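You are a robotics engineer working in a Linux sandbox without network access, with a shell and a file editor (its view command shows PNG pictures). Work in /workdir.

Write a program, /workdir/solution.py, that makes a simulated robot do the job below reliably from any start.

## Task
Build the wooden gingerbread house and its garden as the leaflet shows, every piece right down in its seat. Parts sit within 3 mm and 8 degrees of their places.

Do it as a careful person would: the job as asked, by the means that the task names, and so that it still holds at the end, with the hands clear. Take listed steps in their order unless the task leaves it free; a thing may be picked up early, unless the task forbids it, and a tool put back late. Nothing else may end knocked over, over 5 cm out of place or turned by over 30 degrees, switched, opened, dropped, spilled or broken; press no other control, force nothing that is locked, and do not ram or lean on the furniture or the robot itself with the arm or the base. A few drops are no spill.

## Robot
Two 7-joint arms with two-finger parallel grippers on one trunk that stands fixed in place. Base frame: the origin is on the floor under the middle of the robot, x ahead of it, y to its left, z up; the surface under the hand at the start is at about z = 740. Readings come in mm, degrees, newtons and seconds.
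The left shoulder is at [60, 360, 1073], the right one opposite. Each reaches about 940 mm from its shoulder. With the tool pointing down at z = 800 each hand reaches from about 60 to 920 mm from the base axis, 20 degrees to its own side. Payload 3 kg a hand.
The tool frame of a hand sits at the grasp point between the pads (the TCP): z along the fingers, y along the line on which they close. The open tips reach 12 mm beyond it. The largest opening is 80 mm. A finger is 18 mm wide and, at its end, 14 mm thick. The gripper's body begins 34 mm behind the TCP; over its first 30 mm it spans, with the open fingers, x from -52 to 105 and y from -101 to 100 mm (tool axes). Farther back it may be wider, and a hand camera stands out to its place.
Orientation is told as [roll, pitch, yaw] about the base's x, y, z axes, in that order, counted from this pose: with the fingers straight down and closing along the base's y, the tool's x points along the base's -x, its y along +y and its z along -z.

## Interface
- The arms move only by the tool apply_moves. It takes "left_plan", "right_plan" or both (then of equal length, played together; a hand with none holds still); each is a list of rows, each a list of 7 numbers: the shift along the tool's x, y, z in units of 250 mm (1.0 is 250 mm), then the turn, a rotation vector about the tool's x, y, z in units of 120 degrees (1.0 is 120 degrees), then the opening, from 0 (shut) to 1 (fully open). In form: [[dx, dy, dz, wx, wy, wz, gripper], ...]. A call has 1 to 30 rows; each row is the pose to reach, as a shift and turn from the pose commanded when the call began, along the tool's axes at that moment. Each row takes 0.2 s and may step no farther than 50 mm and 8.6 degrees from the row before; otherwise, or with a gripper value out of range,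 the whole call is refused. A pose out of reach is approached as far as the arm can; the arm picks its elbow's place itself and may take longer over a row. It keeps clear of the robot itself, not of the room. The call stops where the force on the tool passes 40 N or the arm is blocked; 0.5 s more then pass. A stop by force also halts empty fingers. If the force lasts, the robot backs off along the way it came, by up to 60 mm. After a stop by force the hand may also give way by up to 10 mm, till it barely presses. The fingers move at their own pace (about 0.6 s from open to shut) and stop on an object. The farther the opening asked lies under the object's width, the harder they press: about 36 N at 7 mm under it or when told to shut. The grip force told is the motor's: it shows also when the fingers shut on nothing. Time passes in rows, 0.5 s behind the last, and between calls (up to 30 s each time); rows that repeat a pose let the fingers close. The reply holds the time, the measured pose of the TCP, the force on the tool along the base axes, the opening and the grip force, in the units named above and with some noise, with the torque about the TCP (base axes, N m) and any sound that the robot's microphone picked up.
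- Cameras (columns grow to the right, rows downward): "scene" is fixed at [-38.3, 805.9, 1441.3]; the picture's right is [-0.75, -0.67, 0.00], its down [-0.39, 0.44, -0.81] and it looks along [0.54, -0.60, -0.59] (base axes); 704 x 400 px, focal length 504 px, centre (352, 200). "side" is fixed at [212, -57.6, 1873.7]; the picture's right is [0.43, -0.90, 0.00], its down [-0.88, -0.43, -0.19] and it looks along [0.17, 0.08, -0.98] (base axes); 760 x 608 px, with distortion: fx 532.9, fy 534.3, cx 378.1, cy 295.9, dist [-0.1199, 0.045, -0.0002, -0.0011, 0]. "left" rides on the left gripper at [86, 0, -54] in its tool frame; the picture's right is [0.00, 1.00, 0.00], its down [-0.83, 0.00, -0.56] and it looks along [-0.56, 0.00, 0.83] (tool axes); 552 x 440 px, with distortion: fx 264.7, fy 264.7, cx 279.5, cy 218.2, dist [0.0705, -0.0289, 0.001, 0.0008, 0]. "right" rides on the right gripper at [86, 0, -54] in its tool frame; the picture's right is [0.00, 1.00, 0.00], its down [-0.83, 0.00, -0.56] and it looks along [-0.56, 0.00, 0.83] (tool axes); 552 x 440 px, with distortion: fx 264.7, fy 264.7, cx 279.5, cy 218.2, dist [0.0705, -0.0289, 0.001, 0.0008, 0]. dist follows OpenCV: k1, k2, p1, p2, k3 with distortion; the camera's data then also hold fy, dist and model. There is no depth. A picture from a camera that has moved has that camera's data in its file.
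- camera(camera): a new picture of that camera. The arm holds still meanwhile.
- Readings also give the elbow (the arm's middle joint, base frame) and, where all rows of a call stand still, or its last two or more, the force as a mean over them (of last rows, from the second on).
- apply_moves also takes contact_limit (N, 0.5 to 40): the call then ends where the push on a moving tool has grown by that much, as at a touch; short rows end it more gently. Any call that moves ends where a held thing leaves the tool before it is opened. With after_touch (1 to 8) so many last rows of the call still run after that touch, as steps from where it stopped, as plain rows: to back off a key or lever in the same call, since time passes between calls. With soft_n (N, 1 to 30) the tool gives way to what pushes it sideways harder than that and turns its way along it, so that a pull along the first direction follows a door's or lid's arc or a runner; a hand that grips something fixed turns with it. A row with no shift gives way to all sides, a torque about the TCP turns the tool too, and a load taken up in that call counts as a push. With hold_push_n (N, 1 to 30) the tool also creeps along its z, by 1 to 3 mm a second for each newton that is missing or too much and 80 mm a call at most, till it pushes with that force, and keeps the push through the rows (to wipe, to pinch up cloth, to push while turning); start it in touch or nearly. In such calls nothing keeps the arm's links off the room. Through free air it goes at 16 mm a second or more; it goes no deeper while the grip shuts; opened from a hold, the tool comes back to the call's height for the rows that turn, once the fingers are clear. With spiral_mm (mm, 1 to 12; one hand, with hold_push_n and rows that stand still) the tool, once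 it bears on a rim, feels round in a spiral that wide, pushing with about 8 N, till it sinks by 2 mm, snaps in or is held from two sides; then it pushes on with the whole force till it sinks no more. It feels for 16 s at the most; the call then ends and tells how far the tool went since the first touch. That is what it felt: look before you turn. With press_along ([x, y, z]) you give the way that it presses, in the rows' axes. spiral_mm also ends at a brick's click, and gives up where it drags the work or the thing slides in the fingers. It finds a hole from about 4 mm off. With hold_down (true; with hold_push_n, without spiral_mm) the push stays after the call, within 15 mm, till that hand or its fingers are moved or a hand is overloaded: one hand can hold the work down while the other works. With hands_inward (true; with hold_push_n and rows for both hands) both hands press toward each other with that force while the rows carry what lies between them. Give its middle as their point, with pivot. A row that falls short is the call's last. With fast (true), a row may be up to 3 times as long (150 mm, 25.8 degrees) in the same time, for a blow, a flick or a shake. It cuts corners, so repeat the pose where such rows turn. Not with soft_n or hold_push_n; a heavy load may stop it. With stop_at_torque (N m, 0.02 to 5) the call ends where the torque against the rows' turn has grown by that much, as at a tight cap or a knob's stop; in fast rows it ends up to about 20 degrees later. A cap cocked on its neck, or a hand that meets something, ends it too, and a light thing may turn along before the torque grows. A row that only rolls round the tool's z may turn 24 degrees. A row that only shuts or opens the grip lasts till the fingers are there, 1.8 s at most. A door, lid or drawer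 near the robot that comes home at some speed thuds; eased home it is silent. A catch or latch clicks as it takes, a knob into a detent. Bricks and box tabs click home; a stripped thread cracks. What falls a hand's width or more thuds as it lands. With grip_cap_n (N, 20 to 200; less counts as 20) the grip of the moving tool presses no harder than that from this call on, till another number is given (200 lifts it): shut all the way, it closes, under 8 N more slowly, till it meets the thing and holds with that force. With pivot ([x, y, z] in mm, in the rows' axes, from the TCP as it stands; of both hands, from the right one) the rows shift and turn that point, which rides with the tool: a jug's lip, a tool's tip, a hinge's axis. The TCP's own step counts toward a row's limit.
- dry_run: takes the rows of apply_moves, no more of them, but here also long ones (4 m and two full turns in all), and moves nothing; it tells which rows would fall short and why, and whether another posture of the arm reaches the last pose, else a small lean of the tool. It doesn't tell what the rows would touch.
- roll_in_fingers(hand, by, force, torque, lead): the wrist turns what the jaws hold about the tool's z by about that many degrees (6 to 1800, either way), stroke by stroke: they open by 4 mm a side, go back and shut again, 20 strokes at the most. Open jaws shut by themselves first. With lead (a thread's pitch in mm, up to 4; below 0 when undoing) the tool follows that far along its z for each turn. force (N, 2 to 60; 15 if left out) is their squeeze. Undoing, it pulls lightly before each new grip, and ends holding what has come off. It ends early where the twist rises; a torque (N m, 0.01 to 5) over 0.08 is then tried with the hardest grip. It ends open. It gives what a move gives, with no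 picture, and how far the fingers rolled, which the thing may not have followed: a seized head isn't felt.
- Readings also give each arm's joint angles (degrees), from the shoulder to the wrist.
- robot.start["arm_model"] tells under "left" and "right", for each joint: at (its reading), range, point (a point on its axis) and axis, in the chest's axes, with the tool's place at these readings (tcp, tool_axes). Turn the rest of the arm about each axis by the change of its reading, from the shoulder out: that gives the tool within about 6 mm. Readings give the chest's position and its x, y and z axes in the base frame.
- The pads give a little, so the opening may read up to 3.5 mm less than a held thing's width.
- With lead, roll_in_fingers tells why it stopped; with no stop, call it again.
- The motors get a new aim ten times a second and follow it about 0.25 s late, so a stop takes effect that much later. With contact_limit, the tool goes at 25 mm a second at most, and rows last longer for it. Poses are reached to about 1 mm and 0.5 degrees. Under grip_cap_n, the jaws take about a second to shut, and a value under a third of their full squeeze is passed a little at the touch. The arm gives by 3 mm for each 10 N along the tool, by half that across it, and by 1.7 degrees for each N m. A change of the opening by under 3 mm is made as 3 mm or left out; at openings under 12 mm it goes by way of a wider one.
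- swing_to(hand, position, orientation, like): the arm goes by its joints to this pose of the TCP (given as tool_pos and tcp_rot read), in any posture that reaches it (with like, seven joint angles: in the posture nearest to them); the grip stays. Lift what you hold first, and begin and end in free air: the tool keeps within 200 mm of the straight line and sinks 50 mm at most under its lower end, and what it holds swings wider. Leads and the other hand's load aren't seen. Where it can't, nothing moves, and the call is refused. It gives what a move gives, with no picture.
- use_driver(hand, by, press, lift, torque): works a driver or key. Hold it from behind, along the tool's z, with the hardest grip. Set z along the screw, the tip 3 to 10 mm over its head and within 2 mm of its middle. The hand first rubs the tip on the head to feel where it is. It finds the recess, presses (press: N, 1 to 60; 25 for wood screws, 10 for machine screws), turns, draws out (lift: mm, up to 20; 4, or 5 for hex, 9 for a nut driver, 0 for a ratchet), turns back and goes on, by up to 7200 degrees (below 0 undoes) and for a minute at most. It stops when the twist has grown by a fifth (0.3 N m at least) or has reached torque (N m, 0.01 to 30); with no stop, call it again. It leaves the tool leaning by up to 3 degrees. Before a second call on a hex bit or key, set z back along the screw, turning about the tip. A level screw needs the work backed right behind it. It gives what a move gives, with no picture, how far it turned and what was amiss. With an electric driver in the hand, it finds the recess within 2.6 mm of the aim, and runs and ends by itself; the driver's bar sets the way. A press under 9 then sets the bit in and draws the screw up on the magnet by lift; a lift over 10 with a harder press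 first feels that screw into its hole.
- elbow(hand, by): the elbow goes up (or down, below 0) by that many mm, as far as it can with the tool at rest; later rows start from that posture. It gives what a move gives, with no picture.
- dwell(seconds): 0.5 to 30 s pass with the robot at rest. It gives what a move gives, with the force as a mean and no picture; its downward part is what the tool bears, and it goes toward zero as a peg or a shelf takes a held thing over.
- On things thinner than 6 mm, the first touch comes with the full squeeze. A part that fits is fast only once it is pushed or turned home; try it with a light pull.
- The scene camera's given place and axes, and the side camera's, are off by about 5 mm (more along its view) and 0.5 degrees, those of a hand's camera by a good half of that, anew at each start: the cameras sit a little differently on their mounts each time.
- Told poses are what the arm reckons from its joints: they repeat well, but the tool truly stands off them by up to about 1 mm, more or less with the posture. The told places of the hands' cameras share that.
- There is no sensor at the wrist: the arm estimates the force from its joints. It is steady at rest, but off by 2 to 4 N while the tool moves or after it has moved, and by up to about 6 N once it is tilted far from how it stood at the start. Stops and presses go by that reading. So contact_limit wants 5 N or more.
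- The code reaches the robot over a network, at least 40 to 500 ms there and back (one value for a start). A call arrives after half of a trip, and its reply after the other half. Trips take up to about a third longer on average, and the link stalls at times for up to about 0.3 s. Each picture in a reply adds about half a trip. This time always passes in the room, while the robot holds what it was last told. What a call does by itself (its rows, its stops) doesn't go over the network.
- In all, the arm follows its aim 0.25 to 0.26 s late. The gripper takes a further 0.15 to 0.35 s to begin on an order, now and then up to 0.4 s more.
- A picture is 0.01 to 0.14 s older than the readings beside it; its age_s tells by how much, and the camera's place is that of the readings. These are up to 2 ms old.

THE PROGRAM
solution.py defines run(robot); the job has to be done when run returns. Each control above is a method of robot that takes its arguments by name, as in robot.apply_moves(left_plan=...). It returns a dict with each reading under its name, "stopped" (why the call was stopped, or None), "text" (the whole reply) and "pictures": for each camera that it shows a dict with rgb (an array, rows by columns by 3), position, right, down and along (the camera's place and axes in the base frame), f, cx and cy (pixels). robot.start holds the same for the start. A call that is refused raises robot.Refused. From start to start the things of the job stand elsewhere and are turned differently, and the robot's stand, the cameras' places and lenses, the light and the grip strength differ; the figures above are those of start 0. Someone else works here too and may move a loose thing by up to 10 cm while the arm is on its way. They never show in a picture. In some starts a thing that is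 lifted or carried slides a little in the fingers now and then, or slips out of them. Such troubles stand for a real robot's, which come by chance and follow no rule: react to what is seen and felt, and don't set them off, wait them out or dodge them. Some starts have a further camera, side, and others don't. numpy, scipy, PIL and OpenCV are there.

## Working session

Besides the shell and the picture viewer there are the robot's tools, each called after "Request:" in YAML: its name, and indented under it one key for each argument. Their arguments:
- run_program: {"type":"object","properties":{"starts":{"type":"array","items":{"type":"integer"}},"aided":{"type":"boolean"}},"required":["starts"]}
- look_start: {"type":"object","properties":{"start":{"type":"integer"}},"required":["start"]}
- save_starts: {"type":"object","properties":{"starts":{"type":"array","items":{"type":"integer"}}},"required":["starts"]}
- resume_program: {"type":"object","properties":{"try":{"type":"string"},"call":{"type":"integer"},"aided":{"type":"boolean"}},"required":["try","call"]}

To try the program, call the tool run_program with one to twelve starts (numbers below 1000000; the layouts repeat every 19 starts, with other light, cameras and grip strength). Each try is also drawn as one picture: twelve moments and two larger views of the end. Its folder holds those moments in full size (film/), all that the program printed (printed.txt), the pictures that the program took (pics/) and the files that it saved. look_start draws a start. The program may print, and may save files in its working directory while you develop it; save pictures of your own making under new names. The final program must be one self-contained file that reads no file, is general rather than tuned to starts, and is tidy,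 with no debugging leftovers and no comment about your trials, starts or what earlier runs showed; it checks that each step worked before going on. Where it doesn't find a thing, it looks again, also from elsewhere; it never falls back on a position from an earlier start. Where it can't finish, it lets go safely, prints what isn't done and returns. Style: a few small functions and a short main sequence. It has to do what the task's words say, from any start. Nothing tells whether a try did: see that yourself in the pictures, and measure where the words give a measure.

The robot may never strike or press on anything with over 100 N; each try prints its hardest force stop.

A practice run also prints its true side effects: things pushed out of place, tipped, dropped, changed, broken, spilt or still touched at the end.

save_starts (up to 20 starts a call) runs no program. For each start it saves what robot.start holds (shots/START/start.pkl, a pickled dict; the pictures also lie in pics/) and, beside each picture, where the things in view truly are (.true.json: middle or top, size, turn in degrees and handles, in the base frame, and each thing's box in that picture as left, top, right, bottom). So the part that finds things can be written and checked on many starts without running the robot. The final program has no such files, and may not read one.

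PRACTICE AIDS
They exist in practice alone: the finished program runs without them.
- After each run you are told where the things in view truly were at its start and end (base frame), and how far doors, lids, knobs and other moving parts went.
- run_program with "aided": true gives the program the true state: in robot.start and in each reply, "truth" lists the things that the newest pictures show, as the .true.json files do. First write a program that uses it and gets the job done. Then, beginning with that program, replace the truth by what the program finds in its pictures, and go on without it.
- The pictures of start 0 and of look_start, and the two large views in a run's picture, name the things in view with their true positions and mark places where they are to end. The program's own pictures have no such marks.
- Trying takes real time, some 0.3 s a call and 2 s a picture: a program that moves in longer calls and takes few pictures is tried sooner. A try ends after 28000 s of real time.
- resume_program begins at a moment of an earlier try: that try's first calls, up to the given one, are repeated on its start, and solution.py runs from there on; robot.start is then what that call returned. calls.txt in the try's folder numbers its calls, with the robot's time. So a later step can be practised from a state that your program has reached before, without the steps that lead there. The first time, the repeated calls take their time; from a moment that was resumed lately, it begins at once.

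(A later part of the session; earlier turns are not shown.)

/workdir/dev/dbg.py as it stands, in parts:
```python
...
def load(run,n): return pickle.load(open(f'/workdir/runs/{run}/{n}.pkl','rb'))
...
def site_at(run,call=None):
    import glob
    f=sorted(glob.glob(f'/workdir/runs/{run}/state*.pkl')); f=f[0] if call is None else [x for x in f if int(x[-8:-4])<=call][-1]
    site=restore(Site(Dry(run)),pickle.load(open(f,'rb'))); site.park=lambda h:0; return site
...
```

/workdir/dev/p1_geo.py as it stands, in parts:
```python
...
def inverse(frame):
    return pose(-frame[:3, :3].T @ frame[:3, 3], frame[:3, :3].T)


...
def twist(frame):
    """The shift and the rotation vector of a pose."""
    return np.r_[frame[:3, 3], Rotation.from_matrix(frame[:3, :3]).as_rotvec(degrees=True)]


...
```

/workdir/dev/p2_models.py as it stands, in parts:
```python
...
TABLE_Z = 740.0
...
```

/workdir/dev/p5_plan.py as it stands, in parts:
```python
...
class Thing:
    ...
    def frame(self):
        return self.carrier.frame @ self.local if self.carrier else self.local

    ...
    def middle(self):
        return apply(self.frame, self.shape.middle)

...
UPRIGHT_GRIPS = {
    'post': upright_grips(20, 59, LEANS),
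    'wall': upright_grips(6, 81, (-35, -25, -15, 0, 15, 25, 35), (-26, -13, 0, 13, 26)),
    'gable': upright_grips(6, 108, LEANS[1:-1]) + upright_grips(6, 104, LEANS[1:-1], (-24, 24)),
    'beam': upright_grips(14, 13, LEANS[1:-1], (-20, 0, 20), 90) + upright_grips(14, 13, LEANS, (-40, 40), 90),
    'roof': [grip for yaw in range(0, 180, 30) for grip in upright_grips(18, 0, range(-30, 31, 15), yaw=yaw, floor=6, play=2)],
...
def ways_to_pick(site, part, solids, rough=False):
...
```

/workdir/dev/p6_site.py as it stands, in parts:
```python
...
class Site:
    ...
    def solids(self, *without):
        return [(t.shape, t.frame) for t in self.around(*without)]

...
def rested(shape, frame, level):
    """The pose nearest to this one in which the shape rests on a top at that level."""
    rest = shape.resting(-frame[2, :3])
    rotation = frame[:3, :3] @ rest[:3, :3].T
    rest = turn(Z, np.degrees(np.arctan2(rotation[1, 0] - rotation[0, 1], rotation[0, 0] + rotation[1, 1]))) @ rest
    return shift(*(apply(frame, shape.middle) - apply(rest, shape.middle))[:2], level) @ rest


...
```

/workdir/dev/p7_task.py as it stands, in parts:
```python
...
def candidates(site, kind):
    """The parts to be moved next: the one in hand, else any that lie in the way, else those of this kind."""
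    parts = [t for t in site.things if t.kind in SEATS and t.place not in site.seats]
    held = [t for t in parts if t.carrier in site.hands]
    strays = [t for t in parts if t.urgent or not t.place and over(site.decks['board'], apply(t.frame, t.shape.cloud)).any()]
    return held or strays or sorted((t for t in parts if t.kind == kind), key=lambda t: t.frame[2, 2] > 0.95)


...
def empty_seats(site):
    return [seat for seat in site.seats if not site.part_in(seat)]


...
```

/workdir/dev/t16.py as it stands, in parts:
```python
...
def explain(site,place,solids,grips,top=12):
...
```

```bash
cd /workdir/dev; cat p7_task.py d_debug.py
```

```text
# ---------------------------------------------------------------- moving one part

def come_to(hand, tool, way_out, wide):
    """Brings the open fingers gently round a part; tells whether they got there."""
    hand.move(backed(tool, 25, way_out), backed(tool, 14, way_out), step=6, contact_limit=12)
    for aside in (0, 0.7, -0.7, 1.4, -1.4) if wide else (0,):
        aim = tool @ shift(y=aside)
        if wide:
            hand.move(backed(aim, 9, way_out), step=4)
        if hand.move(backed(aim, 4, way_out), step=3 if wide else 6, contact_limit=10):
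            hand.move(aim, step=2, contact_limit=10)
        if np.linalg.norm((hand.frame - aim)[:3, 3]) < 1.8:
            return True
        hand.move(backed(aim, 9, way_out), step=4)
    return False


def take(site, hand, part, grip, way_out):
    """Looks at a part from two distances and grips it; tells False if it had moved, so that the plan no longer fits."""
    planned, views = part.frame, []
    for distance in (80, 36):
        hand.move(backed(part.frame @ grip.frame, distance, way_out), step=20)
        views.append(hand.look())
        site.locate(part, views[-1:])
        if np.abs(twist(inverse(planned) @ part.frame)).max() > 6:
            return False
    site.locate(part, views)
    tool = part.frame @ grip.frame
    if come_to(hand, tool, way_out, grip.width + SPARE > OPEN):
        hand.set_opening(0)
        note('gripped', part.kind, hand.width, twist(inverse(tool) @ hand.frame))  #D
        if hand.width > 2.5 and abs(hand.width + 1 - grip.width) < 2.5 + 2 * grip.play:
            error = twist(inverse(hand.frame) @ tool) * (1, 0, 1, *((0, 1, 0) if grip.play < 1 else (1, 1, 1)))
            part.put(hand.frame @ untwist(error) @ inverse(grip.frame), hand)
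            part.place, part.urgent, hand.load, hand.grip, hand.hold = None, False, part, grip, part.local
            return True
        hand.set_opening(grip.width + SPARE)
    site.failures.append(tool)
    hand.move(backed(tool, 25, way_out), backed(tool, 80, way_out), step=10)
    raise Trouble(f'the fingers missed the {part.kind}')


def pick(site, part, leg):
    """Grips the part and lifts it clear; tells whether it is held as planned."""
    hand, way_out, depth = leg.hand, leg.start.out, part.place.depth if part.place else 0
    part.put(part.frame @ leg.start.twin, part.carrier)
    hand.opening = min(leg.grip.width + SPARE, OPEN)
    site.travel(hand, backed(part.frame @ leg.grip.frame, 80, way_out), part.frame @ leg.grip.frame)
    if not take(site, hand, part, leg.grip, way_out):
        return False
    if not hand.slide((depth + 6) * way_out, 4, 20):
        raise Trouble(f'the {part.kind} does not come loose')
    hand.move(shift(*(20 if depth else 45) * way_out) @ hand.aim, step=10)
    if leg.grip.play < ROUGH and leg.grip not in UPRIGHT_GRIPS[part.kind]:
        check_load(site, hand, hand.look())
    return as_planned(leg)


def as_planned(leg):
    error = twist(leg.hand.load.local @ leg.grip.frame)
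    return np.linalg.norm(error[:3]) < 3 and np.linalg.norm(error[3:]) < 5 and leg.hand.grip.play == leg.grip.play


def check_load(site, hand, view):
    """Measures how the part lies in the fingers; the more it would have moved there, the better the picture has to match."""
    part, others, play, before = hand.load, site.solids(hand.load), hand.grip.play, view.tool @ hand.hold
    axes = pinch_poses((view.tool[:3, 3], view.tool[:3, 1]), -Z)[0]

    def slid(depth, doubt, reaches=(2, 2, 1.5, 1.5)):
        guess = shift(*depth * axes[:3, 2]) @ before
        return fit(part.shape, guess, [view], [0.3, 0.15, doubt, play, max(play, 0.4), play], axes, others, reaches)

    still, share = best([slid(0, 0.3), slid(0, 0.3, (5, 4, 3, 2, 1.5, 1.5))])
    results = [(still, share + 0.08)]
    results += [result for result in (slid(depth, 2) for depth in (-4, -1.5, 1.5, 4, 7, 10, 13, 16, 19))
                if np.linalg.norm((result[0] - still)[:3, 3]) > 1.5]
    if best(results)[1] < 0.7:
        shifted, turned = [5, 0.15, 5, play, play, play], [5, 0.15, 5, 2 * play, 7, 3 * play]
        starts = view.tool @ jittered(hand.hold[None], inverse(hand.hold)[:3, 3], turned, 2000)
        for start in [best(results)[0], *climb(part.shape, starts, [Evidence(view)], [0.7] * 6, 12, 4)[:4]]:
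            for spread, handicap in ((shifted, 0.06), (turned, 0.11)):
                frame, share = fit(part.shape, before, [view], spread, view.tool, others, (4, 3, 2, 2, 1.5, 1.5), start)
                results.append((frame, share - handicap))
    frame, share = best(results)
    note('load', part.kind, twist(inverse(view.tool) @ frame @ inverse(hand.hold)), share, 'still' if frame is still else 'MOVED', results[0][1], views=[view], show=[(part.shape, frame)], others=others)  #D
    if share < 0.36:
        hand.grip = dataclasses.replace(hand.grip, play=ROUGH)
        return
    part.put(frame, hand)
    if frame is not still or play > 1:
        hand.hold = part.local


def hand_over(site, leg):
    """Holds the part out, and takes it with the other hand."""
    giver, part, (taker, grip) = leg.hand, leg.hand.load, leg.taker
    site.travel(giver, leg.place.frame @ leg.grip.frame)
    check_load(site, giver, giver.look())
    tool, held = part.frame @ grip.frame, giver.grip
    if not as_planned(leg) or not taker.reaches([*sampled(route(taker, Room(site.solids()), tool @ shift(z=-130))), tool]):
        return
    taker.opening = min(grip.width + SPARE, OPEN)
    site.go(taker, tool @ shift(z=-130))
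    if take(site, taker, part, grip, -tool[:3, 2]):
        giver.load = None
        giver.set_opening(held.width + SPARE)
        giver.move(giver.aim @ shift(z=-40), step=6, contact_limit=15)
        giver.move(giver.aim @ shift(z=-60), step=20)
        check_load(site, taker, taker.look())


def sight(site, hand, place, views):
    """Adds a view of the held part and the place that it goes to, and measures both."""
    views.append(hand.look())
    check_load(site, hand, views[-1])
    site.follow(place.carrier, views[-1:])
    site.focus(place, views[-2:])
    for bearer in bearers_of(site, place):
        site.refit(bearer, views[-2:], SEATED)


def insert(site, leg):
    """Lowers the held part into the place till it is right down; tells False if it has slid, so that the plan no longer fits."""
    hand, part, place, axis, views = leg.hand, leg.hand.load, leg.place, leg.place.way_out, []

    def aim(height):
        return shift(*height * axis) @ seat_pose(site, place) @ leg.end.twin @ inverse(part.local)

    def height():
        return (part.frame - seat_pose(site, place))[:3, 3] @ axis

    def descend():
        for level, step in ((place.depth + 3, 3), (place.depth - 6, 1.5), (4, 5), (-10, 1.5)):
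            if level < height() - 2 and not hand.slide((level - height()) * axis, step, 9):
                break

    def lower(spiral):
        descend()
        note('pushed', part.kind, height() < 1.8, twist(inverse(seat_pose(site, place) @ leg.end.twin) @ part.frame))  #D
        for options in ({}, {'spiral_mm': spiral})[:2 if spiral else 1]:
            before = height()
            if before > 1.8 + SHORT * (place in site.stores):
                hand.press(-axis, **options)
                note('felt', part.kind, twist(inverse(seat_pose(site, place) @ leg.end.twin) @ part.frame))  #D
                if 1.8 < height() < before - 2:
                    descend()
        if hand.grip.play > 1:
            check_load(site, hand, hand.look())
        return height() < 0.4 * place.depth and part.frame[:3, 2] @ place.frame[:3, 2] > np.cos(np.radians(5))

    site.travel(hand, aim(place.depth + 55), aim(0))
    sight(site, hand, place, views)
    for spiral in (0, 4, 4, 6):
        hand.move(aim(place.depth + 12), step=15)
        sight(site, hand, place, views)
        if not as_planned(leg):
            return False
        hand.move(aim(place.depth + 8), step=5)
        if OFFSET and spiral < 6: hand.move(aim(place.depth + 8) @ turn(Z, (a := RANDOM.uniform(0, 360))) @ shift(x=OFFSET) @ turn(Z, -a), step=5)  #D
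        if lower(spiral):
            if spiral and bearers_of(site, place):
                hand.move(aim(height() + 0.5), step=1, contact_limit=9)
            return True
        hand.slide((place.depth + 4 - height()) * axis, 5, 25)
    site.failures += [aim(0)] * 2
    hand.move(aim(place.depth + 30), step=15)
    raise Trouble(f'the {part.kind} does not go in')


def lay_down(site, leg):
    """Lowers the held part onto a free spot till it touches."""
    tool = leg.place.frame @ leg.end.twin @ inverse(leg.hand.load.local)
    site.travel(leg.hand, shift(z=40) @ tool, tool)
    if leg.hand.slide((0, 0, -34), 4, 10):
        leg.hand.slide((0, 0, -10), 1.5, 7)


def let_go(site, leg):
    """Opens the fingers, backs off and checks that the part has stayed in the place."""
    hand, part, place = leg.hand, leg.hand.load, leg.place
    doubtful = not is_down(part.kind, part.frame, seat_pose(site, place))
    hand.load, part.place = None, place if place.depth else None
    part.put(seat_pose(site, place) @ leg.end.twin, place.carrier)
    hand.set_opening(hand.grip.width + SPARE)
    tool = hand.aim
    hand.move(backed(tool, 15, place.way_out), step=5, contact_limit=15)
    hand.move(backed(tool, 25, place.way_out), backed(tool, 60, place.way_out), step=20)
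    views = [hand.look()]
    if not place.depth:
        site.locate(part, views)
        return
    site.follow(place.carrier, views, part)
    share = site.refit(part, views, RAISED)
    if share < 0.68 or doubtful or not is_down(part.kind, part.frame, seat_pose(site, place)):
        views += site.circle_views(hand, part.middle, 0.75)
        site.follow(place.carrier, views, part)
        share = site.refit(part, views, RAISED, seat_pose(site, place) @ leg.end.twin)
    note('left', part.kind, share, len(views), twist(inverse(seat_pose(site, place) @ leg.end.twin) @ part.frame))  #D
    if share < 0.4 or not is_down(part.kind, part.frame, seat_pose(site, place)):
        site.lose(part)
        raise Trouble(f'the {part.kind} did not stay in its place')


def carry_out(site, part, leg):
    """Takes a part along a leg, as far as things stay as they were planned."""
    note('LEG', part.kind, leg.hand.side, round(leg.cost, 1), leg.grip.width, leg.grip.play, twist(leg.grip.frame @ DOWN), 'goal' if leg.place in site.seats else 'hand' if leg.taker else 'hole' if leg.place.depth else 'spot')  #D
    if not leg.hand.load and not pick(site, part, leg):
        return
    if leg.taker:
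        hand_over(site, leg)
    elif not leg.place.depth:
        lay_down(site, leg)
        let_go(site, leg)
    elif insert(site, leg):
        let_go(site, leg)


# ---------------------------------------------------------------- the job

def recover(site, trouble):
    """After trouble, lifts the hands and notes what they have lost."""
    print(f'Trying again: {trouble}.')
    note('TROUBLE', trouble)  #D
    for hand in site.hands:
        if hand.load and (isinstance(trouble, Slip) or hand.width < 2):
            part, hand.load = hand.load, None
            site.lose(part)
        if hand.frame[2, 3] < 960:
            with contextlib.suppress(Slip):
                hand.slide((0, 0, 50), 10, 20)


def candidates(site, kind):
    """The parts to be moved next: the one in hand, else any that lie in the way, else those of this kind."""
    parts = [t for t in site.things if t.kind in SEATS and t.place not in site.seats]
    held = [t for t in parts if t.carrier in site.hands]
    strays = [t for t in parts if t.urgent or not t.place and over(site.decks['board'], apply(t.frame, t.shape.cloud)).any()]
    return held or strays or sorted((t for t in parts if t.kind == kind), key=lambda t: t.frame[2, 2] > 0.95)


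def obstacles(site, part):
    """The parts that keep the hand from this one and can be taken away next; the house comes down in reverse order."""
    def freed_by(gone):
        return any(ways_to_pick(site, part, site.solids(part, *gone), rough) for rough in (False, True))

    others = sorted((t for t in site.around(part) if t.kind in SEATS), key=lambda t: np.linalg.norm(t.middle - part.middle))
    seated = [t for t in others if t.place in site.seats]
    movable = [t for t in others if t not in seated and np.linalg.norm(t.middle - part.middle) < 200]
    if freed_by(movable):
        return sorted(movable[:4], key=lambda t: not freed_by([t]))
    part.urgent = freed_by(others)
    last = max((t.kind for t in seated), key=list(SEATS).index, default=None)
    return [t for t in seated if t.kind == last and part.urgent]


def next_leg(site, seat, parts):
    """The part to move, and how: toward the seat if possible, else to a better place, else something that is in its way."""
    holds = list(itertools.product(site.hands, UPRIGHT_GRIPS[seat.kind]))
    for deck in site.decks.values():
        deck.local = rested(deck.shape, deck.frame, TABLE_Z)
    for site.margin in MARGINS:
        if parts[0].kind == seat.kind and not ways_to_hold(site, seat, holds, site.solids(*parts)):
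            continue
        for part in parts:
            if part.kind == seat.kind and (leg := plan(site, part, seat)):
                return part, leg
        for part in parts:
            if not part.place and (leg := plan_away(site, part, holes=part.kind != seat.kind)):
                return part, leg
        for part in obstacles(site, parts[0]) if site.margin < MARGINS[0] else ():
            if leg := plan_away(site, part):
                return part, leg
    raise Trouble(f'no grip brings the {parts[0].kind} any further')


def work_on(site, seat):
    """Does the next thing that brings a part into this seat."""
    dump_state(site)  #D
    if parts := candidates(site, seat.kind):
        carry_out(site, *next_leg(site, seat, parts))
    else:
        site.find(seat.kind, seat.middle)


def clear_ahead(site):
    """Stands the small parts in the tray which the hand could hardly get at once the house is up."""
    house = [(seat.shape, seat.frame) for seat in site.seats if seat.kind not in ('gumdrop', 'fence')]
    for part in [t for t in site.things if t.kind in ('chimney', 'gumdrop')]:
        staying = [(t.shape, t.frame) for t in site.around(part) if t.kind not in ('post', 'wall', 'gable', 'beam', 'roof', 'gumdrop')]
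        later, now = (min([way.cost for way in ways_to_pick(site, part, solids).values()], default=99)
                      for solids in (staying + house, staying))
        note('ahead', part.kind, part.middle, later, now)  #D
        for _ in range(4 * (later > now + 5)):
            try:
                if part in site.things and not part.place:
                    dump_state(site)  #D
                    stores = [store for store in spare_holes(site, part.kind) if store.carrier is site.decks['tray']]
                    carry_out(site, *next_leg(site, stores[0], [part]))
            except Trouble as trouble:
                recover(site, trouble)


def empty_seats(site):
    return [seat for seat in site.seats if not site.part_in(seat)]


def inspect(site):
    """Looks the house and the garden over from all sides."""
    board = site.decks['board']
    views = sum((site.circle_views(hand, board.middle + 50 * Z, 1.1) for hand in site.hands), [])
    site.follow(board, views)
    site.verify(views)


def build(site):
    """Fills the seats in their order, and again any that is found empty later."""
    tries = collections.Counter()
    while site.lost or empty_seats(site):
        try:
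            site.take_stock()
            for seat in empty_seats(site)[:1]:
                tries[seat] += 1
                if tries[seat] > 16:
                    return
                work_on(site, seat)
            if not empty_seats(site):
                inspect(site)
        except Trouble as trouble:
            recover(site, trouble)
            if 'no grip' in str(trouble) and tries[seat] > 2: return  #D
            tries[None] += 1
            if tries[None] > 60:
                return


def finish(site):
    """Sets down what a hand still holds, and takes both hands away."""
    for hand in site.hands:
        with contextlib.suppress(Trouble):
            if hand.load and (leg := plan_away(site, hand.load)):
                carry_out(site, hand.load, leg)
        with contextlib.suppress(Trouble):
            if hand.load:
                hand.slide((0, 0, TABLE_Z - hand.frame[2, 3]), 5, 8)
                hand.load = None
                hand.set_opening(hand.width + SPARE)
                hand.slide((0, 0, 60), 10, 20)
        with contextlib.suppress(Trouble):
            site.park(hand)


def run(robot):
    site = Site(robot)
    try:
        if load_state(site): site.survey = site.take_stock; globals()['clear_ahead'] = lambda site: 0  #D
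        site.survey()
        site.take_stock()
        clear_ahead(site)
        build(site)
    except (Trouble, robot.Refused) as trouble:
        print(f'Stopped: {trouble}.')
    missing = [seat.kind for seat in empty_seats(site)] if site.seats else ['everything']
    print(f'Not done. Still to be seated: {", ".join(missing)}.' if missing else 'The house and its garden are built.')
    finish(site)


# ---- debugging harness
import pickle, time, traceback, os
np.set_printoptions(precision=2, suppress=True, linewidth=200, legacy='1.25')
_LOG = []; _STATE = {'n': 0, 't': 0, 'pic': 0}
def note(*a, views=None, show=None, others=()):
    tag = ''
    if views is not None:
        _STATE['n'] += 1; tag = f" #{_STATE['n']}"
        try:
            v = max(views, key=lambda v: len(visible_edges(*show[0], v, others))) if len(views) > 2 else views[-1]
            im = cv2.resize(v.image[:, :, ::-1].astype(np.uint8), None, fx=2, fy=2, interpolation=cv2.INTER_CUBIC)
            for shape, T in show:
                idx = visible_edges(shape, T, v, others)
                if len(idx):
                    px = v.project(apply(inverse(v.camera) @ T, shape.edges[idx])); _, _, _, off, st = match_edges(shape, T, v, idx, 1.5)
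                    for p, o, s in zip(px, off, st):
                        cv2.circle(im, (int((p[0] + .5) * 16 - 4), int((p[1] + .5) * 16 - 4)), 7, (0, 255, 0) if abs(o) < 1 and s > .4 else (255, 0, 255), -1, cv2.LINE_AA, 3)
            cv2.imwrite(f"ov{_STATE['n']:04d}.jpg", im[::-1, ::-1], [1, 88])
        except Exception as e: tag += f' ({e})'
    with open('log.txt', 'a') as f: print(f"{_STATE['t']:.0f}s c{len(_LOG)} p{_STATE['pic']}", *[round(float(x), 2) if isinstance(x, (float, np.floating)) else x for x in a], tag, file=f)
RESUME = None; OFFSET = 0
def _all(site): return site.things + site.seats + site.stores + site.lost
def state_of(site):
    everything = _all(site)
    everything += [t.place for t in site.things if t.place and t.place not in everything]
    ix = lambda t: None if t is None else t.side if isinstance(t, Hand) else everything.index(t)
    return dict(n=(len(site.things), len(site.seats), len(site.stores), len(site.lost)), bounds=site.bounds, failures=site.failures,
                things=[(t.kind, t.local, ix(t.carrier), t.depth, ix(t.place) if t not in site.lost else None) for t in everything],
                loads=[(ix(h.load), h.grip and vars(h.grip)) for h in site.hands],
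                hands=[{k: getattr(h, k) for k in ('mount', 'tint', 'offset', 'bias', 'opening', 'reading', 'width', 'joints')} for h in site.hands])
def dump_state(site): pickle.dump(state_of(site), open(f'state{len(_LOG):04d}.pkl', 'wb'))
def restore(site, st):
    ts = [Thing(k, l, None, d) for k, l, c, d, p in st['things']]
    for t, (k, l, c, d, p) in zip(ts, st['things']):
        t.carrier = None if c is None else site.hands[c == 'right'] if isinstance(c, str) else ts[c]; t.place = None if p is None else ts[p]
    a, b, c, d = (*st['n'], 0)[:4]; site.things, site.seats, site.stores = ts[:a], ts[a:a + b], ts[a + b:a + b + c]; site.bounds = st['bounds']
    site.lost = ts[a + b + c:a + b + c + d]; site.failures = st.get('failures', [])
    site.decks = {t.kind: t for t in site.things if t.kind in STOCK}
    for h, d in zip(site.hands, st['hands']): vars(h).update(d); h.commanded = h.reading
    for h, (l, g) in zip(site.hands, st.get('loads', [])): h.load = None if l is None else ts[l]; h.grip = g and Grip(**g); h.hold = h.load and h.load.local
    return site
def load_state(site):
    if RESUME:
        import base64; return restore(site, pickle.loads(base64.b64decode(RESUME)))
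class _Spy:
    def __init__(s, robot): s.r = robot; s.start = robot.start; s.Refused = robot.Refused
    def __getattr__(s, name):
        def call(**k):
            r = getattr(s.r, name)(**k); _STATE['t'] = r.get('t', _STATE['t'])
            q = dict(r)
            if name == 'camera':
                _STATE['pic'] += 1
                q['pictures'] = {c: {**p, 'rgb': cv2.imencode('.png', p['rgb'])[1]} for c, p in r['pictures'].items()}
            _LOG.append((name, k, q))
            with open('replies.pkl', 'ab') as f: pickle.dump(_LOG[-1], f)
            _LOG[-1] = None
            if r.get('stopped') and 'as was asked' not in r['stopped'] or 'out of reach' in r['text'] or 'fall short' in r['text']:
                note('  stop', name, (r.get('stopped') or [l for l in r['text'].split('\n') if 'reach' in l or 'short' in l][0])[:130], *[r.get(x[:-5] + '_ft_force') for x in k if x.endswith('_plan')])
            if 'spiral_mm' in k: note('  spiral', r['text'][:400].replace('\n', ' | '))
            snd = [l for l in r['text'].split('\n') if 'sound' in l.lower() or 'heard' in l.lower()]
            snd += [l for l in r['text'].split('\n') if 'leant' in l]
            if snd: note('  sound', snd)
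            return r
        return call
_run = run
def run(robot):
    t = time.time(); pickle.dump(robot.start, open('start.pkl', 'wb'))
    try: _run(_Spy(robot))
    except Exception: note(traceback.format_exc()); print(traceback.format_exc()[-600:])
    import resource; note('END cpu', time.process_time(), 'wall', time.time() - t, 'rss', resource.getrusage(resource.RUSAGE_SELF).ru_maxrss // 1024)
```

```bash
cd /workdir/dev; cat t50.py; echo ------; cat t52.py; echo ------; cat t16.py; echo -----; cat dbg.py; echo ----; cat br.sh seg.sh; ls ../runs/017_start18 | head -80 | tr '\n' ' '
```

```text
from t16 import *
import dbg
run,c=sys.argv[1],int(sys.argv[2])
site=site_at(run,c); seat=empty_seats(site)[0]; parts=candidates(site,seat.kind)
print('seat',seat.kind,seat.frame[:3,3],[(p.kind,p.middle.round(),round(p.frame[2,2],2),p.place is not None) for p in parts], 'failures',len(site.failures))
holds=list(itertools.product(site.hands,UPRIGHT_GRIPS[seat.kind]))
for site.margin in MARGINS:
    w=ways_to_hold(site,seat,holds,site.solids(*parts)); print(site.margin,[(h.side,twist(g.frame@DOWN)[4].round(),round(x.cost,1)) for (h,g),x in w.items()])
explain(site,seat,site.solids(*parts),UPRIGHT_GRIPS[seat.kind],8)
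for t in site.things:
    if t.place in site.seats: print(t.kind,twist(inverse(nearest_twin(t.kind,t.place.frame,t.frame))@t.frame).round(1),end='; ')
------
from dbg import *
run,c=sys.argv[1],int(sys.argv[2])
site=site_at(run,c); seat=empty_seats(site)[0]; t=time.time()
part,leg=next_leg(site,seat,candidates(site,seat.kind)); print(part.kind,leg.hand.side,leg.cost,twist(leg.grip.frame@DOWN),leg.place.frame[:3,3],leg.place.depth,site.margin,time.time()-t)
------
from t13 import *
def advance_to(site,n):
    g=site.things[-1].local
    for seat in site.seats[:n]:
        free=[t for t in site.things if t.kind==seat.kind and t.place not in site.seats]
        if not free or seat.kind=='gumdrop': site.things.append(Thing('gumdrop',g)); free=site.things[-1:]
        part=free[0]; part.put(seat.frame,seat.carrier); part.place=seat
def explain(site,place,solids,grips,top=12):
    room=Room([*solids,(place.shape,place.frame)]); rows=[]
    cases=[(g,place.frame@tw@g.frame) for g in grips for tw in SYMMETRIES[place.kind]]
    cases=[c for c in cases if c[1][2,2]<-0.1]
    if not cases: print('no cases'); return
    T=np.array([c[1] for c in cases]); S=[h.chain.solve(shift(*40*place.way_out)@T) for h in site.hands]
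    for k,(g,t) in enumerate(cases):
        p=[room.clearance(PALM,backed(t,z,place.way_out)) for z in HEIGHTS]; f=[room.clearance(fingers(g.width+SPARE),backed(t,z,place.way_out)) for z in HEIGHTS]
        w=[round(room.clearance(WRIST,h.chain.wrist(t,s[0][k]))) for h,s in zip(site.hands,S)]
        rows.append((-min(min(p),12)-3*min(min(f),1.4)+ (1+t[2,2])*2,g.width,Rotation.from_matrix((t@DOWN)[:3,:3]).as_euler('xyz',degrees=True).round(),np.round(p),round(min(f),1),'ik',S[0][1][k].round(),S[1][1][k].round(),'wrist',w,round(t[2,3]-207*t[2,2]-740)))
    for r in sorted(rows,key=lambda r:r[0])[:top]: print(*r[1:])
if __name__=='__main__':
    i,n=int(sys.argv[1]),int(sys.argv[2]); site=truth_site(i); advance_to(site,n); seat=site.seats[n]
    part=[t for t in site.things if t.kind==seat.kind and t.place not in site.seats][0]
    print('seat',seat.kind); explain(site,seat,site.solids(part),UPRIGHT_GRIPS[seat.kind])
-----
import pickle,json,sys,time,os
def note(*a,**k):
    if VERBOSE: print(*a)
VERBOSE=False; OFFSET=0
def dump_state(s): pass
for f in ('p1_geo','p2_models','p3_vision','p4_arm','p5_plan','p6_site','p7_task'):
    if os.path.exists(f'/workdir/dev/{f}.py'): exec(compile(open(f'/workdir/dev/{f}.py').read(),f'/workdir/dev/{f}.py','exec'))
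from mont import mont
np.set_printoptions(precision=2,suppress=True,linewidth=170)
def load(run,n): return pickle.load(open(f'/workdir/runs/{run}/{n}.pkl','rb'))
def truth(i): return json.load(open(f'/workdir/shots/{i%19}/pics/000_scene.true.json'))['things']
def overlay(view,items,sc=3,crop=True,others=(),fingers=True,pad=25):
    im=cv2.resize(view.image[:,:,::-1].astype(np.uint8),None,fx=sc,fy=sc,interpolation=cv2.INTER_CUBIC); allp=[]
    for shape,T in items:
        idx=visible_edges(shape,T,view,others)
        if not len(idx): continue
        px=view.project(apply(inverse(view.camera)@T,shape.edges[idx])); allp.append(px)
        _,_,_,off,st=match_edges(shape,T,view,idx,1.5)
        for p,o,s in zip(px,off,st):
            cv2.circle(im,(int((p[0]+.5)*sc*8-4),int((p[1]+.5)*sc*8-4)),9 if sc>1.5 else 4,(0,255,0) if abs(o)<1 and s>.4 else (255,0,255),-1,cv2.LINE_AA,3)
    if crop and allp:
        a=np.concatenate(allp); lo=(np.maximum(a.min(0)-pad,0)*sc).astype(int); hi=((a.max(0)+pad)*sc).astype(int); im=im[lo[1]:hi[1],lo[0]:hi[0]]
    return np.ascontiguousarray(im[::-1,::-1])
def fitin(im,w,h):
    s=min(w/im.shape[1],h/im.shape[0],1); return cv2.resize(im,None,fx=s,fy=s,interpolation=cv2.INTER_AREA)
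def reading(o,side): return pose(o[side+'_tool_pos'],Rotation.from_euler('xyz',o[side+'_tcp_rot'],degrees=True).as_matrix()@np.diag([-1,1,-1.]))
def tpose(t,z): return shift(t['centre'][0],t['centre'][1],z)@turn(Z,t['yaw'])
def true_decks(i):
    t=truth(i); B=tpose(t[0],758)
    c=np.mean([x['centre'] for x in t[1:5]],0); d=np.subtract(t[4]['centre'],t[1]['centre']); Tr=shift(c[0],c[1],758)@turn(Z,np.degrees(np.arctan2(d[1],d[0])))@shift(y=-35)
    c=np.mean([x['centre'] for x in t[5:9]],0); d=np.subtract(t[8]['centre'],t[5]['centre']); Rk=shift(c[0],c[1],758)@turn(Z,np.degrees(np.arctan2(d[1],d[0]))-90)
    return B,Tr,Rk

class H:
    def __init__(s,mount=MOUNT,width=80): s.mount=mount; s.width=width; s.tint=np.array([-.165,.205]); s.offset=pose()
def survey_views(i):
    hs={'left':H(),'right':H()}; vs={'left':[],'right':[]}
    for s,p,o in load(f'005_start{i}','survey'): vs[s].append(View(p,hs[s]))
    return hs,vs
def replies(run):
    out=[]
    with open(f'/workdir/runs/{run}/replies.pkl','rb') as f:
        while True:
            try: out.append(pickle.load(f))
            except EOFError: return out
def show_calls(run,a,b):
    for n,(name,k,r) in enumerate(replies(run),1):
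        if a<=n<=b:
            s=[x[:-5] for x in k if x.endswith('_plan')] or [k.get('camera',k.get('hand','left'))]; s=s[0]
            rows=k.get(s+'_plan',[])
            print(n,name,s,len(rows),{x:y for x,y in k.items() if not x.endswith('_plan')},'t',r.get('t'),r.get(s+'_tool_pos'),r.get(s+'_tcp_rot'),'F',r.get(s+'_ft_force'),'w',r.get(s+'_width'),r.get(s+'_grip_force'),(r.get('stopped') or '')[:70])

_d=open('/workdir/dev/d_debug.py').read(); exec(_d[_d.index('def _all'):_d.index('def load_state')])
class Dry:
    def __init__(s,run): s.start=pickle.load(open(f'/workdir/runs/{run}/start.pkl','rb'))
    def dry_run(s,**k): return {'text':''}
    Refused=KeyError
def site_at(run,call=None):
    import glob
    f=sorted(glob.glob(f'/workdir/runs/{run}/state*.pkl')); f=f[0] if call is None else [x for x in f if int(x[-8:-4])<=call][-1]
    site=restore(Site(Dry(run)),pickle.load(open(f,'rb'))); site.park=lambda h:0; return site
def views_in(run,site,calls,R=None):
    R=R or replies(run); out=[]
    for c in calls:
        name,k,r=R[c-1]; side=k['camera']; h=site.hands[side=='right']
        last=[x[2] for x in R[:c] if x[0] in('apply_moves','swing_to')][-1]; h.load=None; h.read(last)
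        p=dict(r['pictures'][side]); p['rgb']=cv2.imdecode(p['rgb'],1); out.append(View(p,h))
    return out
----
#!/bin/bash
python brief.py "$@" | sed -E 's/( d)+/ d/g' | cut -c1-${W:-240} | grep -v -E "goal: g[0-9.]+ P ok0.(7|8|9)[0-9]*$"
#!/bin/bash
awk -v a=$2 -v b=$3 '{c=substr($2,2)+0; if (c>=a && c<=b) print}' /workdir/runs/$1/log.txt | sed -E 's/array\(//g; s/\]\)/]/g; s/  +/ /g; s/\[ /[/g; s/ \]/]/g; s/\. / /g; s/\.,/,/g; s/^[0-9]+s //; s/ p[0-9]+ / /' | grep -v -E "${4:-zzzz}" | cut -c1-${5:-170}
calls.txt film film.png log.txt ov0001.jpg ov0002.jpg ov0003.jpg ov0004.jpg ov0005.jpg ov0006.jpg ov0007.jpg ov0008.jpg ov0009.jpg ov0010.jpg ov0011.jpg ov0012.jpg ov0013.jpg ov0014.jpg ov0015.jpg ov0016.jpg ov0017.jpg ov0018.jpg ov0019.jpg ov0020.jpg ov0021.jpg ov0022.jpg ov0023.jpg ov0024.jpg ov0025.jpg ov0026.jpg ov0027.jpg ov0028.jpg ov0029.jpg ov0030.jpg ov0031.jpg ov0032.jpg ov0033.jpg ov0034.jpg ov0035.jpg ov0036.jpg ov0037.jpg ov0038.jpg ov0039.jpg ov0040.jpg ov0041.jpg ov0042.jpg ov0043.jpg ov0044.jpg ov0045.jpg ov0046.jpg ov0047.jpg ov0048.jpg ov0049.jpg ov0050.jpg ov0051.jpg ov0052.jpg ov0053.jpg ov0054.jpg ov0055.jpg ov0056.jpg ov0057.jpg ov0058.jpg ov0059.jpg ov0060.jpg ov0061.jpg ov0062.jpg ov0063.jpg ov0064.jpg ov0065.jpg ov0066.jpg ov0067.jpg ov0068.jpg ov0069.jpg ov0070.jpg ov0071.jpg ov0072.jpg ov0073.jpg ov0074.jpg ov0075.jpg ov0076.jpg 
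```

```bash
cd /workdir/dev; tail -60 ../runs/017_start18/log.txt | cut -c1-260
```

```text
813s c465 p112 refit gumdrop [ 0.27 -0.31 -0.13 -0.06  0.08 -0.  ] 0.8  #210
818s c469 p112 gripped gumdrop 16.3 [-0.05  0.05 -0.43  0.03 -0.19  0.03] 
821s c472 p113 load gumdrop [-0.25  0.01 -0.28 -0.04 -0.12  0.  ] 0.89 still 0.89  #211
825s c474 p114 load gumdrop [ 0.06  0.02 -0.05 -0.2  -1.12 -0.4 ] 0.9 still 0.9  #212
825s c474 p114 follow tray [0.17 0.64 0.61 0.01 0.01 0.12] 0.88  #213
827s c476 p115 load gumdrop [ 0.06 -0.    0.02  0.19 -0.04  0.09] 0.94 still 0.94  #214
827s c476 p115 follow tray [-0.01  0.19 -0.44 -0.03  0.01  0.11] 0.85  #215
833s c481 p115 pushed gumdrop True [-0.42 -0.5   0.84 -0.07 -0.18 -0.23] 
833s c482 p116 load gumdrop [ 0.04 -0.   -0.04  0.2   0.26 -0.03] 0.89 still 0.89  #216
837s c486 p117 follow tray [ 0.03 -0.4   0.29  0.05  0.01 -0.14] 0.87  #217
837s c486 p117 refit gumdrop [ 0.41 -0.02 -0.66 -0.05  0.32 -0.14] 0.81  #218
837s c486 p117 left gumdrop 0.81 1 [ 0.41 -0.02 -0.   -0.05  0.32 -0.14] 
849s c489 p117 LEG gumdrop right 8.7 18 0.25 [  0.     0.    16.67   0.   -40.     0.  ] goal 
856s c492 p118 follow tray [-0.31 -0.48 -0.01 -0.06  0.09 -0.07] 0.84  #219
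856s c492 p118 refit gumdrop [-0.19  0.1  -0.3  -0.1  -0.39  0.07] 0.82  #220
857s c494 p119 follow tray [ 0.21  0.3  -0.01 -0.02 -0.04  0.03] 0.83  #221
857s c494 p119 refit gumdrop [-0.54 -0.11 -0.01  0.03 -0.17  0.03] 0.78  #222
857s c494 p119 follow tray [-0.15 -0.28  0.11 -0.04 -0.02 -0.01] 0.85  #223
857s c494 p119 refit gumdrop [ 0.3   0.13 -0.19  0.21 -0.16  0.09] 0.84  #224
862s c498 p119 gripped gumdrop 16.7 [-0.14  0.04  0.01  0.15 -0.26  0.25] 
872s c503 p120 load gumdrop [ 0.64  0.04  0.2   0.01 -0.04 -0.01] 0.85 still 0.85  #225
872s c503 p120 follow board [ 0.69  0.73 -0.06 -0.05  0.07 -0.06] 0.57  #226
874s c505 p121 load gumdrop [ 0.62  0.07  0.22  0.01 -0.05 -0.  ] 0.78 still 0.78  #227
874s c505 p121 follow board [ 0.37 -0.01  0.22  0.11 -0.01 -0.11] 0.65  #228
881s c509 p121 pushed gumdrop True [-0.1  -0.14 -0.19  0.15 -0.18  0.01] 
884s c513 p122 follow board [-0.16  0.16 -0.3  -0.04  0.02 -0.04] 0.6  #229
884s c513 p122 refit gumdrop [-0.14 -0.21  0.19 -0.48 -0.12 -0.31] 0.75  #230
884s c513 p122 left gumdrop 0.75 1 [-0.14 -0.21  0.19 -0.48 -0.12 -0.31] 
884s c514 p122 LEG gumdrop right 10.0 18 0.25 [  0.     0.    16.68   0.   -37.     0.  ] goal 
901s c518 p123 refit gumdrop [ 1.31  0.36 -1.34 -0.   -0.01 -0.11] 0.68  #231
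903s c520 p124 refit gumdrop [ 0.57 -0.1  -0.44  0.    0.    0.12] 0.79  #232
903s c520 p124 refit gumdrop [-0.89 -0.08 -0.19  0.   -0.   -0.02] 0.76  #233
908s c524 p124 gripped gumdrop 16.7 [-0.17 -0.38  0.08 -0.18  0.27  0.19] 
917s c529 p125 load gumdrop [-0.22 -0.01 -0.15 -0.02  0.13  0.01] 0.85 still 0.85  #234
917s c529 p125 follow board [0.45 0.38 0.14 0.08 0.09 0.02] 0.73  #235
919s c531 p126 load gumdrop [-0.21  0.03 -0.32 -0.01  0.31  0.01] 0.8 still 0.8  #236
919s c531 p126 follow board [-0.05  0.08  0.09  0.04 -0.07  0.02] 0.8  #237
926s c535 p126 pushed gumdrop True [ 0.68  0.27 -0.28 -0.05  0.18 -0.1 ] 
930s c539 p127 follow board [-0.1   0.39 -0.5   0.    0.01  0.06] 0.7  #238
930s c539 p127 refit gumdrop [-0.16  0.14 -0.01 -0.07 -0.12 -0.05] 0.67  #239
930s c539 p127 follow board [ 0.    0.01 -0.02 -0.   -0.    0.  ] 0.71  #240
930s c539 p127 refit gumdrop [-0.    0.01 -0.    0.03 -0.01 -0.01] 0.67  #241
930s c539 p127 left gumdrop 0.67 1 [-0.16  0.15  0.   -0.04 -0.13 -0.06] 
930s c540 p127 LEG gumdrop right 2.1 18 0.25 [  0.     0.    15.96   0.   -20.     0.  ] goal 
944s c544 p128 refit gumdrop [ 1.63  0.3  -0.46  0.   -0.01  0.09] 0.8  #242
946s c546 p129 refit gumdrop [ 0.13 -0.34 -0.64 -0.    0.   -0.25] 0.78  #243
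946s c546 p129 refit gumdrop [-0.12  0.12 -0.54  0.01 -0.01 -0.49] 0.83  #244
951s c550 p129 gripped gumdrop 16.7 [-0.08  0.05 -0.33  0.24  0.21  0.05] 
959s c555 p130 load gumdrop [-0.1   0.02  0.08  0.03 -0.02 -0.01] 0.82 still 0.82  #245
959s c555 p130 follow board [ 0.22 -0.34 -0.26  0.03  0.1  -0.1 ] 0.7  #246
961s c557 p131 load gumdrop [-0.13  0.05  0.03 -0.01 -0.06  0.01] 0.77 still 0.77  #247
961s c557 p131 follow board [ 0.22  0.14  0.31 -0.04 -0.08 -0.01] 0.7  #248
968s c562 p131 pushed gumdrop True [ 1.58 -0.25 -1.27  0.12 -0.49 -0.08] 
972s c566 p132 follow board [ 0.17  0.69 -0.49  0.05  0.07  0.06] 0.67  #249
972s c566 p132 refit gumdrop [ 0.27  0.04 -0.68 -0.03  0.   -0.12] 0.79  #250
972s c566 p132 left gumdrop 0.79 1 [ 0.27  0.04 -0.   -0.03  0.   -0.12] 
972s c566 p132 TROUBLE no grip brings the gumdrop any further 
978s c567 p132 TROUBLE no grip brings the gumdrop any further 
984s c568 p132 TROUBLE no grip brings the gumdrop any further 
1002s c572 p132 END cpu 236.79 wall 1134.54 rss 368 
```

```bash
cd /workdir/dev; cat > t54.py <<'E'
from t16 import *
run,c=sys.argv[1],int(sys.argv[2])
site=site_at(run,c); seat=empty_seats(site)[0]; parts=candidates(site,seat.kind)
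for deck in site.decks.values(): deck.local = rested(deck.shape, deck.frame, TABLE_Z)
p=parts[0]; print(p.frame, p.place and p.place.frame, p.place and twist(inverse(p.place.frame)@p.frame))
print([(t.kind,t.middle.round(),round(t.frame[2,3],1)) for t in site.things if np.linalg.norm(t.middle-p.middle)<150])
explain(site,p,site.solids(p),UPRIGHT_GRIPS[p.kind],10)
print(len(ways_to_pick(site,p,site.solids(p))))
E
OMP_NUM_THREADS=1 python t54.py 017_start18 566; ./seg.sh 017_start18 0 130 'load|follow' 200 | tail -50
```

```text
[[  -0.04    1.     -0.    503.35]
 [  -1.     -0.04    0.01 -124.2 ]
 [   0.01    0.      1.    757.  ]
 [   0.      0.      0.      1.  ]] [[  -0.04    1.      0.    503.08]
 [  -1.     -0.04    0.   -124.37]
 [   0.      0.      1.    758.  ]
 [   0.      0.      0.      1.  ]] [-0.18  0.26 -1.    0.2  -0.65 -0.16]
[('tray', array([ 605., -218.,  749.]), np.float64(758.0)), ('fence', array([ 572., -142.,  769.]), np.float64(758.0)), ('gumdrop', array([ 503., -124.,  761.]), np.float64(757.0))]
18 [  0.  21. 108.] [16. 16. 16. 16. 16. 16.] 0.4 ik 18.0 43.0 wrist [16, 16] 227
18 [ -0. -21. -72.] [16. 16. 16. 16. 16. 16.] 0.4 ik 44.0 25.0 wrist [16, 16] 227
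18 [ -0.  -1. -72.] [13. 16. 16. 16. 16. 16.] 0.4 ik 60.0 21.0 wrist [16, 16] 237
18 [  0.   1. 108.] [13. 16. 16. 16. 16. 16.] 0.4 ik 15.0 38.0 wrist [16, 16] 237
18 [  0. -21. -82.] [16. 16. 16. 16. 16. 16.] 0.4 ik 48.0 22.0 wrist [16, 16] 227
18 [-0. 21. 98.] [16. 16. 16. 16. 16. 16.] 0.4 ik 13.0 45.0 wrist [16, 16] 227
18 [  0.  -1. -82.] [13. 16. 16. 16. 16. 16.] 0.3 ik 60.0 17.0 wrist [16, 16] 237
18 [-0.  1. 98.] [13. 16. 16. 16. 16. 16.] 0.3 ik 10.0 38.0 wrist [16, 16] 237
18 [ -0. -38. -72.] [14. 16. 16. 16. 16. 16.] 0.5 ik 22.0 10.0 wrist [16, 16] 198
18 [  0. -19. 138.] [15. 16. 16. 16. 16. 16.] 0.4 ik 33.0 44.0 wrist [16, 16] 228
0
c22 search tray [([605, -220, 789.], 1.0, 0.9), ([605, -220, 789.], 1.0, 0.9), ([605, -220, 789.], 1.0, 0.9), ([605, -220, 789.], 1.0, 0.9)] #1
c22 search rack [([725, 383, 805.], 1.0, 0.72), ([725, 383, 805.], 1.0, 0.72), ([725, 383, 805.], 1.0, 0.72), ([725, 382, 805.], 1.0, 0.7)] #2
c22 search board [([664, 93, 748.], 1.0, 1.85), ([664, 93, 748.], 1.0, 1.85), ([664, 93, 748.], 1.0, 1.85), ([664, 93, 748.], 1.0, 1.85)] #3
c22 search leaflet [([930, 12, 870.], 1.0, 1.34), ([921, -57, 870.], 1.0, 0.75), ([921, -57, 870.], 1.0, 0.74), ([921, -57, 870.], 1.0, 0.74)] #4
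c45 mount left [-2.07 1.7 1.34 -0.03 -0.01 -0.11] [0 -0 0.4] [-0.18 0.2] 
c45 mount right [0.41 2.41 0.46 -0.1 0.05 0.02] [-0.26 0.88 -0.38] [-0.18 0.2] 
c45 refit leaflet [-1.54 -1.69 2.98 -0.26 0.07 -0.05] 0.95 #8
c45 search roof [([480, 326, 756.], 1.0, 1.0), ([480, 326, 756.], 1.0, 1.0), ([505, 479, 756.], 1.0, 0.99), ([480, 326, 756.], 1.0, 0.99)] #9
c45 search roof [([505, 479, 756.], 1.0, 1.0), ([505, 479, 756.], 1.0, 0.99), ([505, 479, 756.], 1.0, 0.99), ([505, 479, 756.], 1.0, 0.96)] #10
c45 search beam [([489, -5, 753.], 1.0, 1.64), ([489, -5, 753.], 1.0, 1.61), ([489, -5, 753.], 1.0, 1.61), ([489, -5, 753.], 1.0, 1.61)] #11
c45 search chimney [([577, -456, 764.], 1.0, 0.89), ([577, -456, 764.], 1.0, 0.87), ([577, -456, 764.], 1.0, 0.87), ([577, -456, 764.], 1.0, 0.86)] #12
c45 search gumdrop [([425, 174, 756.], 1.0, 0.96), ([435, -117, 756.], 1.0, 0.96), ([425, 174, 756.], 1.0, 0.96), ([425, 174, 756.], 1.0, 0.95)] #13
c45 search gumdrop [([435, -117, 756.], 1.0, 0.97), ([435, -117, 756.], 1.0, 0.96), ([435, -117, 756.], 1.0, 0.96), ([435, -117, 756.], 1.0, 0.96)] #14
c45 search gumdrop [([781, -240, 756.], 1.0, 0.75), ([781, -240, 756.], 1.0, 0.74), ([781, -240, 756.], 1.0, 0.74), ([781, -240, 756.], 1.0, 0.74)] #15
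c45 search gumdrop [([501, -127, 766.], -0.0, 0.34), ([501, -127, 766.], -0.0, 0.33), ([501, -127, 766.], -0.0, 0.33), ([501, -127, 766.], -0.0, 0.33)] #16
c57 refit post [-0.07 -0.72 -0.28 -0.19 0.18 -5.13] 0.85 #17
c57 refit beam [-0.04 -0.1 0.08 -0.05 0.05 0.01] 0.93 #18
c57 refit gumdrop [0.14 0.38 -0.32 -0.01 0 0.25] 0.86 #19
c57 search gumdrop [([503, -126, 767.], 0.0, 0.73), ([502, -126, 767.], 0.0, 0.69), ([502, -126, 767.], 0.0, 0.69), ([502, -126, 767.], 0.0, 0.68)] #20
c68 search gumdrop [([503, -125, 761.], 1.0, 1.01), ([504, -125, 761.], 1.0, 0.96), ([503, -124, 761.], 1.0, 0.9), ([504, -125, 761.], 1.0, 0.84)] #21
c68 ahead chimney [577.02 -456.03 764.08] 0.0 0.0 
c68 ahead gumdrop [424.62 173.81 756.13] 0.0 0.0 
c68 ahead gumdrop [435.16 -117.39 756.47] 0.0 0.0 
c68 ahead gumdrop [781 -239.71 755.93] 0.0 0.0 
c68 ahead gumdrop [503.43 -124.92 761.25] 99 99 
c70 LEG post left 0.0 20 0.25 [0 0 59 0 -0 0.] goal 
c74 refit post [0.93 0.23 -0.07 -0.12 -0.33 5.08] 0.87 #23
c76 refit post [0.18 -0.13 -0.05 -0.11 -0.14 0.] 0.86 #25
c76 refit post [0.25 -0.01 -0.2 0.05 -0.09 0.12] 0.9 #27
c80 gripped post 19.7 [0.58 0.51 -0.1 0.13 0.34 0.01] 
c91 pushed post True [0.42 0.25 0.11 0.07 -0.14 -0.13] 
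c95 refit post [0.47 -0.07 -1.13 -0.04 -0.06 -0.19] 0.77 #33
c95 left post 0.77 1 [0.47 -0.07 0 -0.04 -0.06 -0.19] 
c96 LEG post left 0.2 20 0.25 [0 0 59 0 10 0.] goal 
c99 refit post [0.2 0.07 -0.15 0.06 -0.06 -0.01] 0.8 #35
c101 refit post [0.31 0.02 -0.18 -0 -0.17 -0.1] 0.76 #37
c101 refit post [0.18 -0.01 -0.39 0.02 -0.04 -0.05] 0.78 #39
c105 gripped post 19.7 [0.08 0.02 0.08 -0.14 -0.15 -0.02] 
c116 pushed post True [0.35 0.13 0.02 -0.04 0.05 0.04] 
c120 refit post [0.57 -0.02 -0.65 -0.17 0.15 0.18] 0.84 #45
c120 left post 0.84 1 [0.57 -0.02 -0 -0.17 0.15 0.18] 
c122 LEG post right 0.0 20 0.25 [0 0 59 0 -0 0.] goal 
c126 refit post [0.03 0.06 -0.07 0.08 0.08 -0.02] 0.82 #47
c128 refit post [0.11 -0.14 -0.04 -0.09 -0.14 -0.16] 0.77 #49
c128 refit post [0.39 0.15 -0.28 0.1 -0.02 0.38] 0.81 #51
```

```bash
cd /workdir/dev; python - <<'E'
import json,glob
for i in range(19):
    seen={}
    for f in glob.glob(f'/workdir/shots/{i}/pics/000_*.true.json'):
        for t in json.load(open(f))['things']:
            if any(k in t['name'] for k in ('gum','chim')): seen[t['name']]=(t.get('centre'),)
    print(i,seen)
E
ls /workdir/shots/18/pics
```

```text
0 {'red chimney': ([356.0, -199.0, 763.0],), 'wooden gumdrop': ([695.0, -229.0, 756.0],)}
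1 {'red chimney': ([428.0, -23.0, 763.0],), 'wooden gumdrop': ([430.0, 143.0, 756.0],)}
2 {'red chimney': ([391.0, -356.0, 763.0],), 'wooden gumdrop': ([559.0, -138.0, 756.0],)}
3 {'red chimney': ([747.0, -522.0, 751.0],), 'wooden gumdrop': ([621.0, -229.0, 756.0],)}
4 {'red chimney': ([548.0, -375.0, 763.0],), 'wooden gumdrop': ([628.0, -401.0, 756.0],)}
5 {'red chimney': ([448.0, -367.0, 763.0],), 'wooden gumdrop': ([617.0, -79.0, 756.0],)}
6 {'red chimney': ([706.0, -87.0, 763.0],), 'wooden gumdrop': ([469.0, -526.0, 756.0],)}
7 {'red chimney': ([508.0, -8.0, 763.0],), 'wooden gumdrop': ([856.0, -403.0, 756.0],)}
8 {'red chimney': ([624.0, -503.0, 751.0],), 'wooden gumdrop': ([443.0, -105.0, 756.0],)}
9 {'red chimney': ([488.0, -406.0, 763.0],), 'wooden gumdrop': ([771.0, -25.0, 756.0],)}
10 {'red chimney': ([513.0, -383.0, 751.0],), 'wooden gumdrop': ([340.0, 161.0, 756.0],)}
11 {'red chimney': ([381.0, -140.0, 763.0],), 'wooden gumdrop': ([388.0, -251.0, 756.0],)}
12 {'red chimney': ([558.0, -400.0, 763.0],), 'wooden gumdrop': ([719.0, 39.0, 756.0],)}
13 {'red chimney': ([806.0, -196.0, 763.0],), 'wooden gumdrop': ([436.0, -195.0, 756.0],)}
14 {'red chimney': ([843.0, -145.0, 763.0],), 'wooden gumdrop': ([593.0, -539.0, 756.0],)}
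15 {'red chimney': ([390.0, -235.0, 763.0],), 'wooden gumdrop': ([395.0, -286.0, 756.0],)}
16 {'red chimney': ([670.0, -343.0, 763.0],), 'wooden gumdrop': ([292.0, -159.0, 756.0],)}
17 {'red chimney': ([782.0, -158.0, 751.0],), 'wooden gumdrop': ([449.0, -255.0, 756.0],)}
18 {'red chimney': ([578.0, -456.0, 763.0],), 'wooden gumdrop': ([426.0, 174.0, 756.0],)}
000_left.json
000_left.png
000_left.true.json
000_right.json
000_right.png
000_right.true.json
000_scene.json
000_scene.png
000_scene.true.json
000_side.json
000_side.png
000_side.true.json
```

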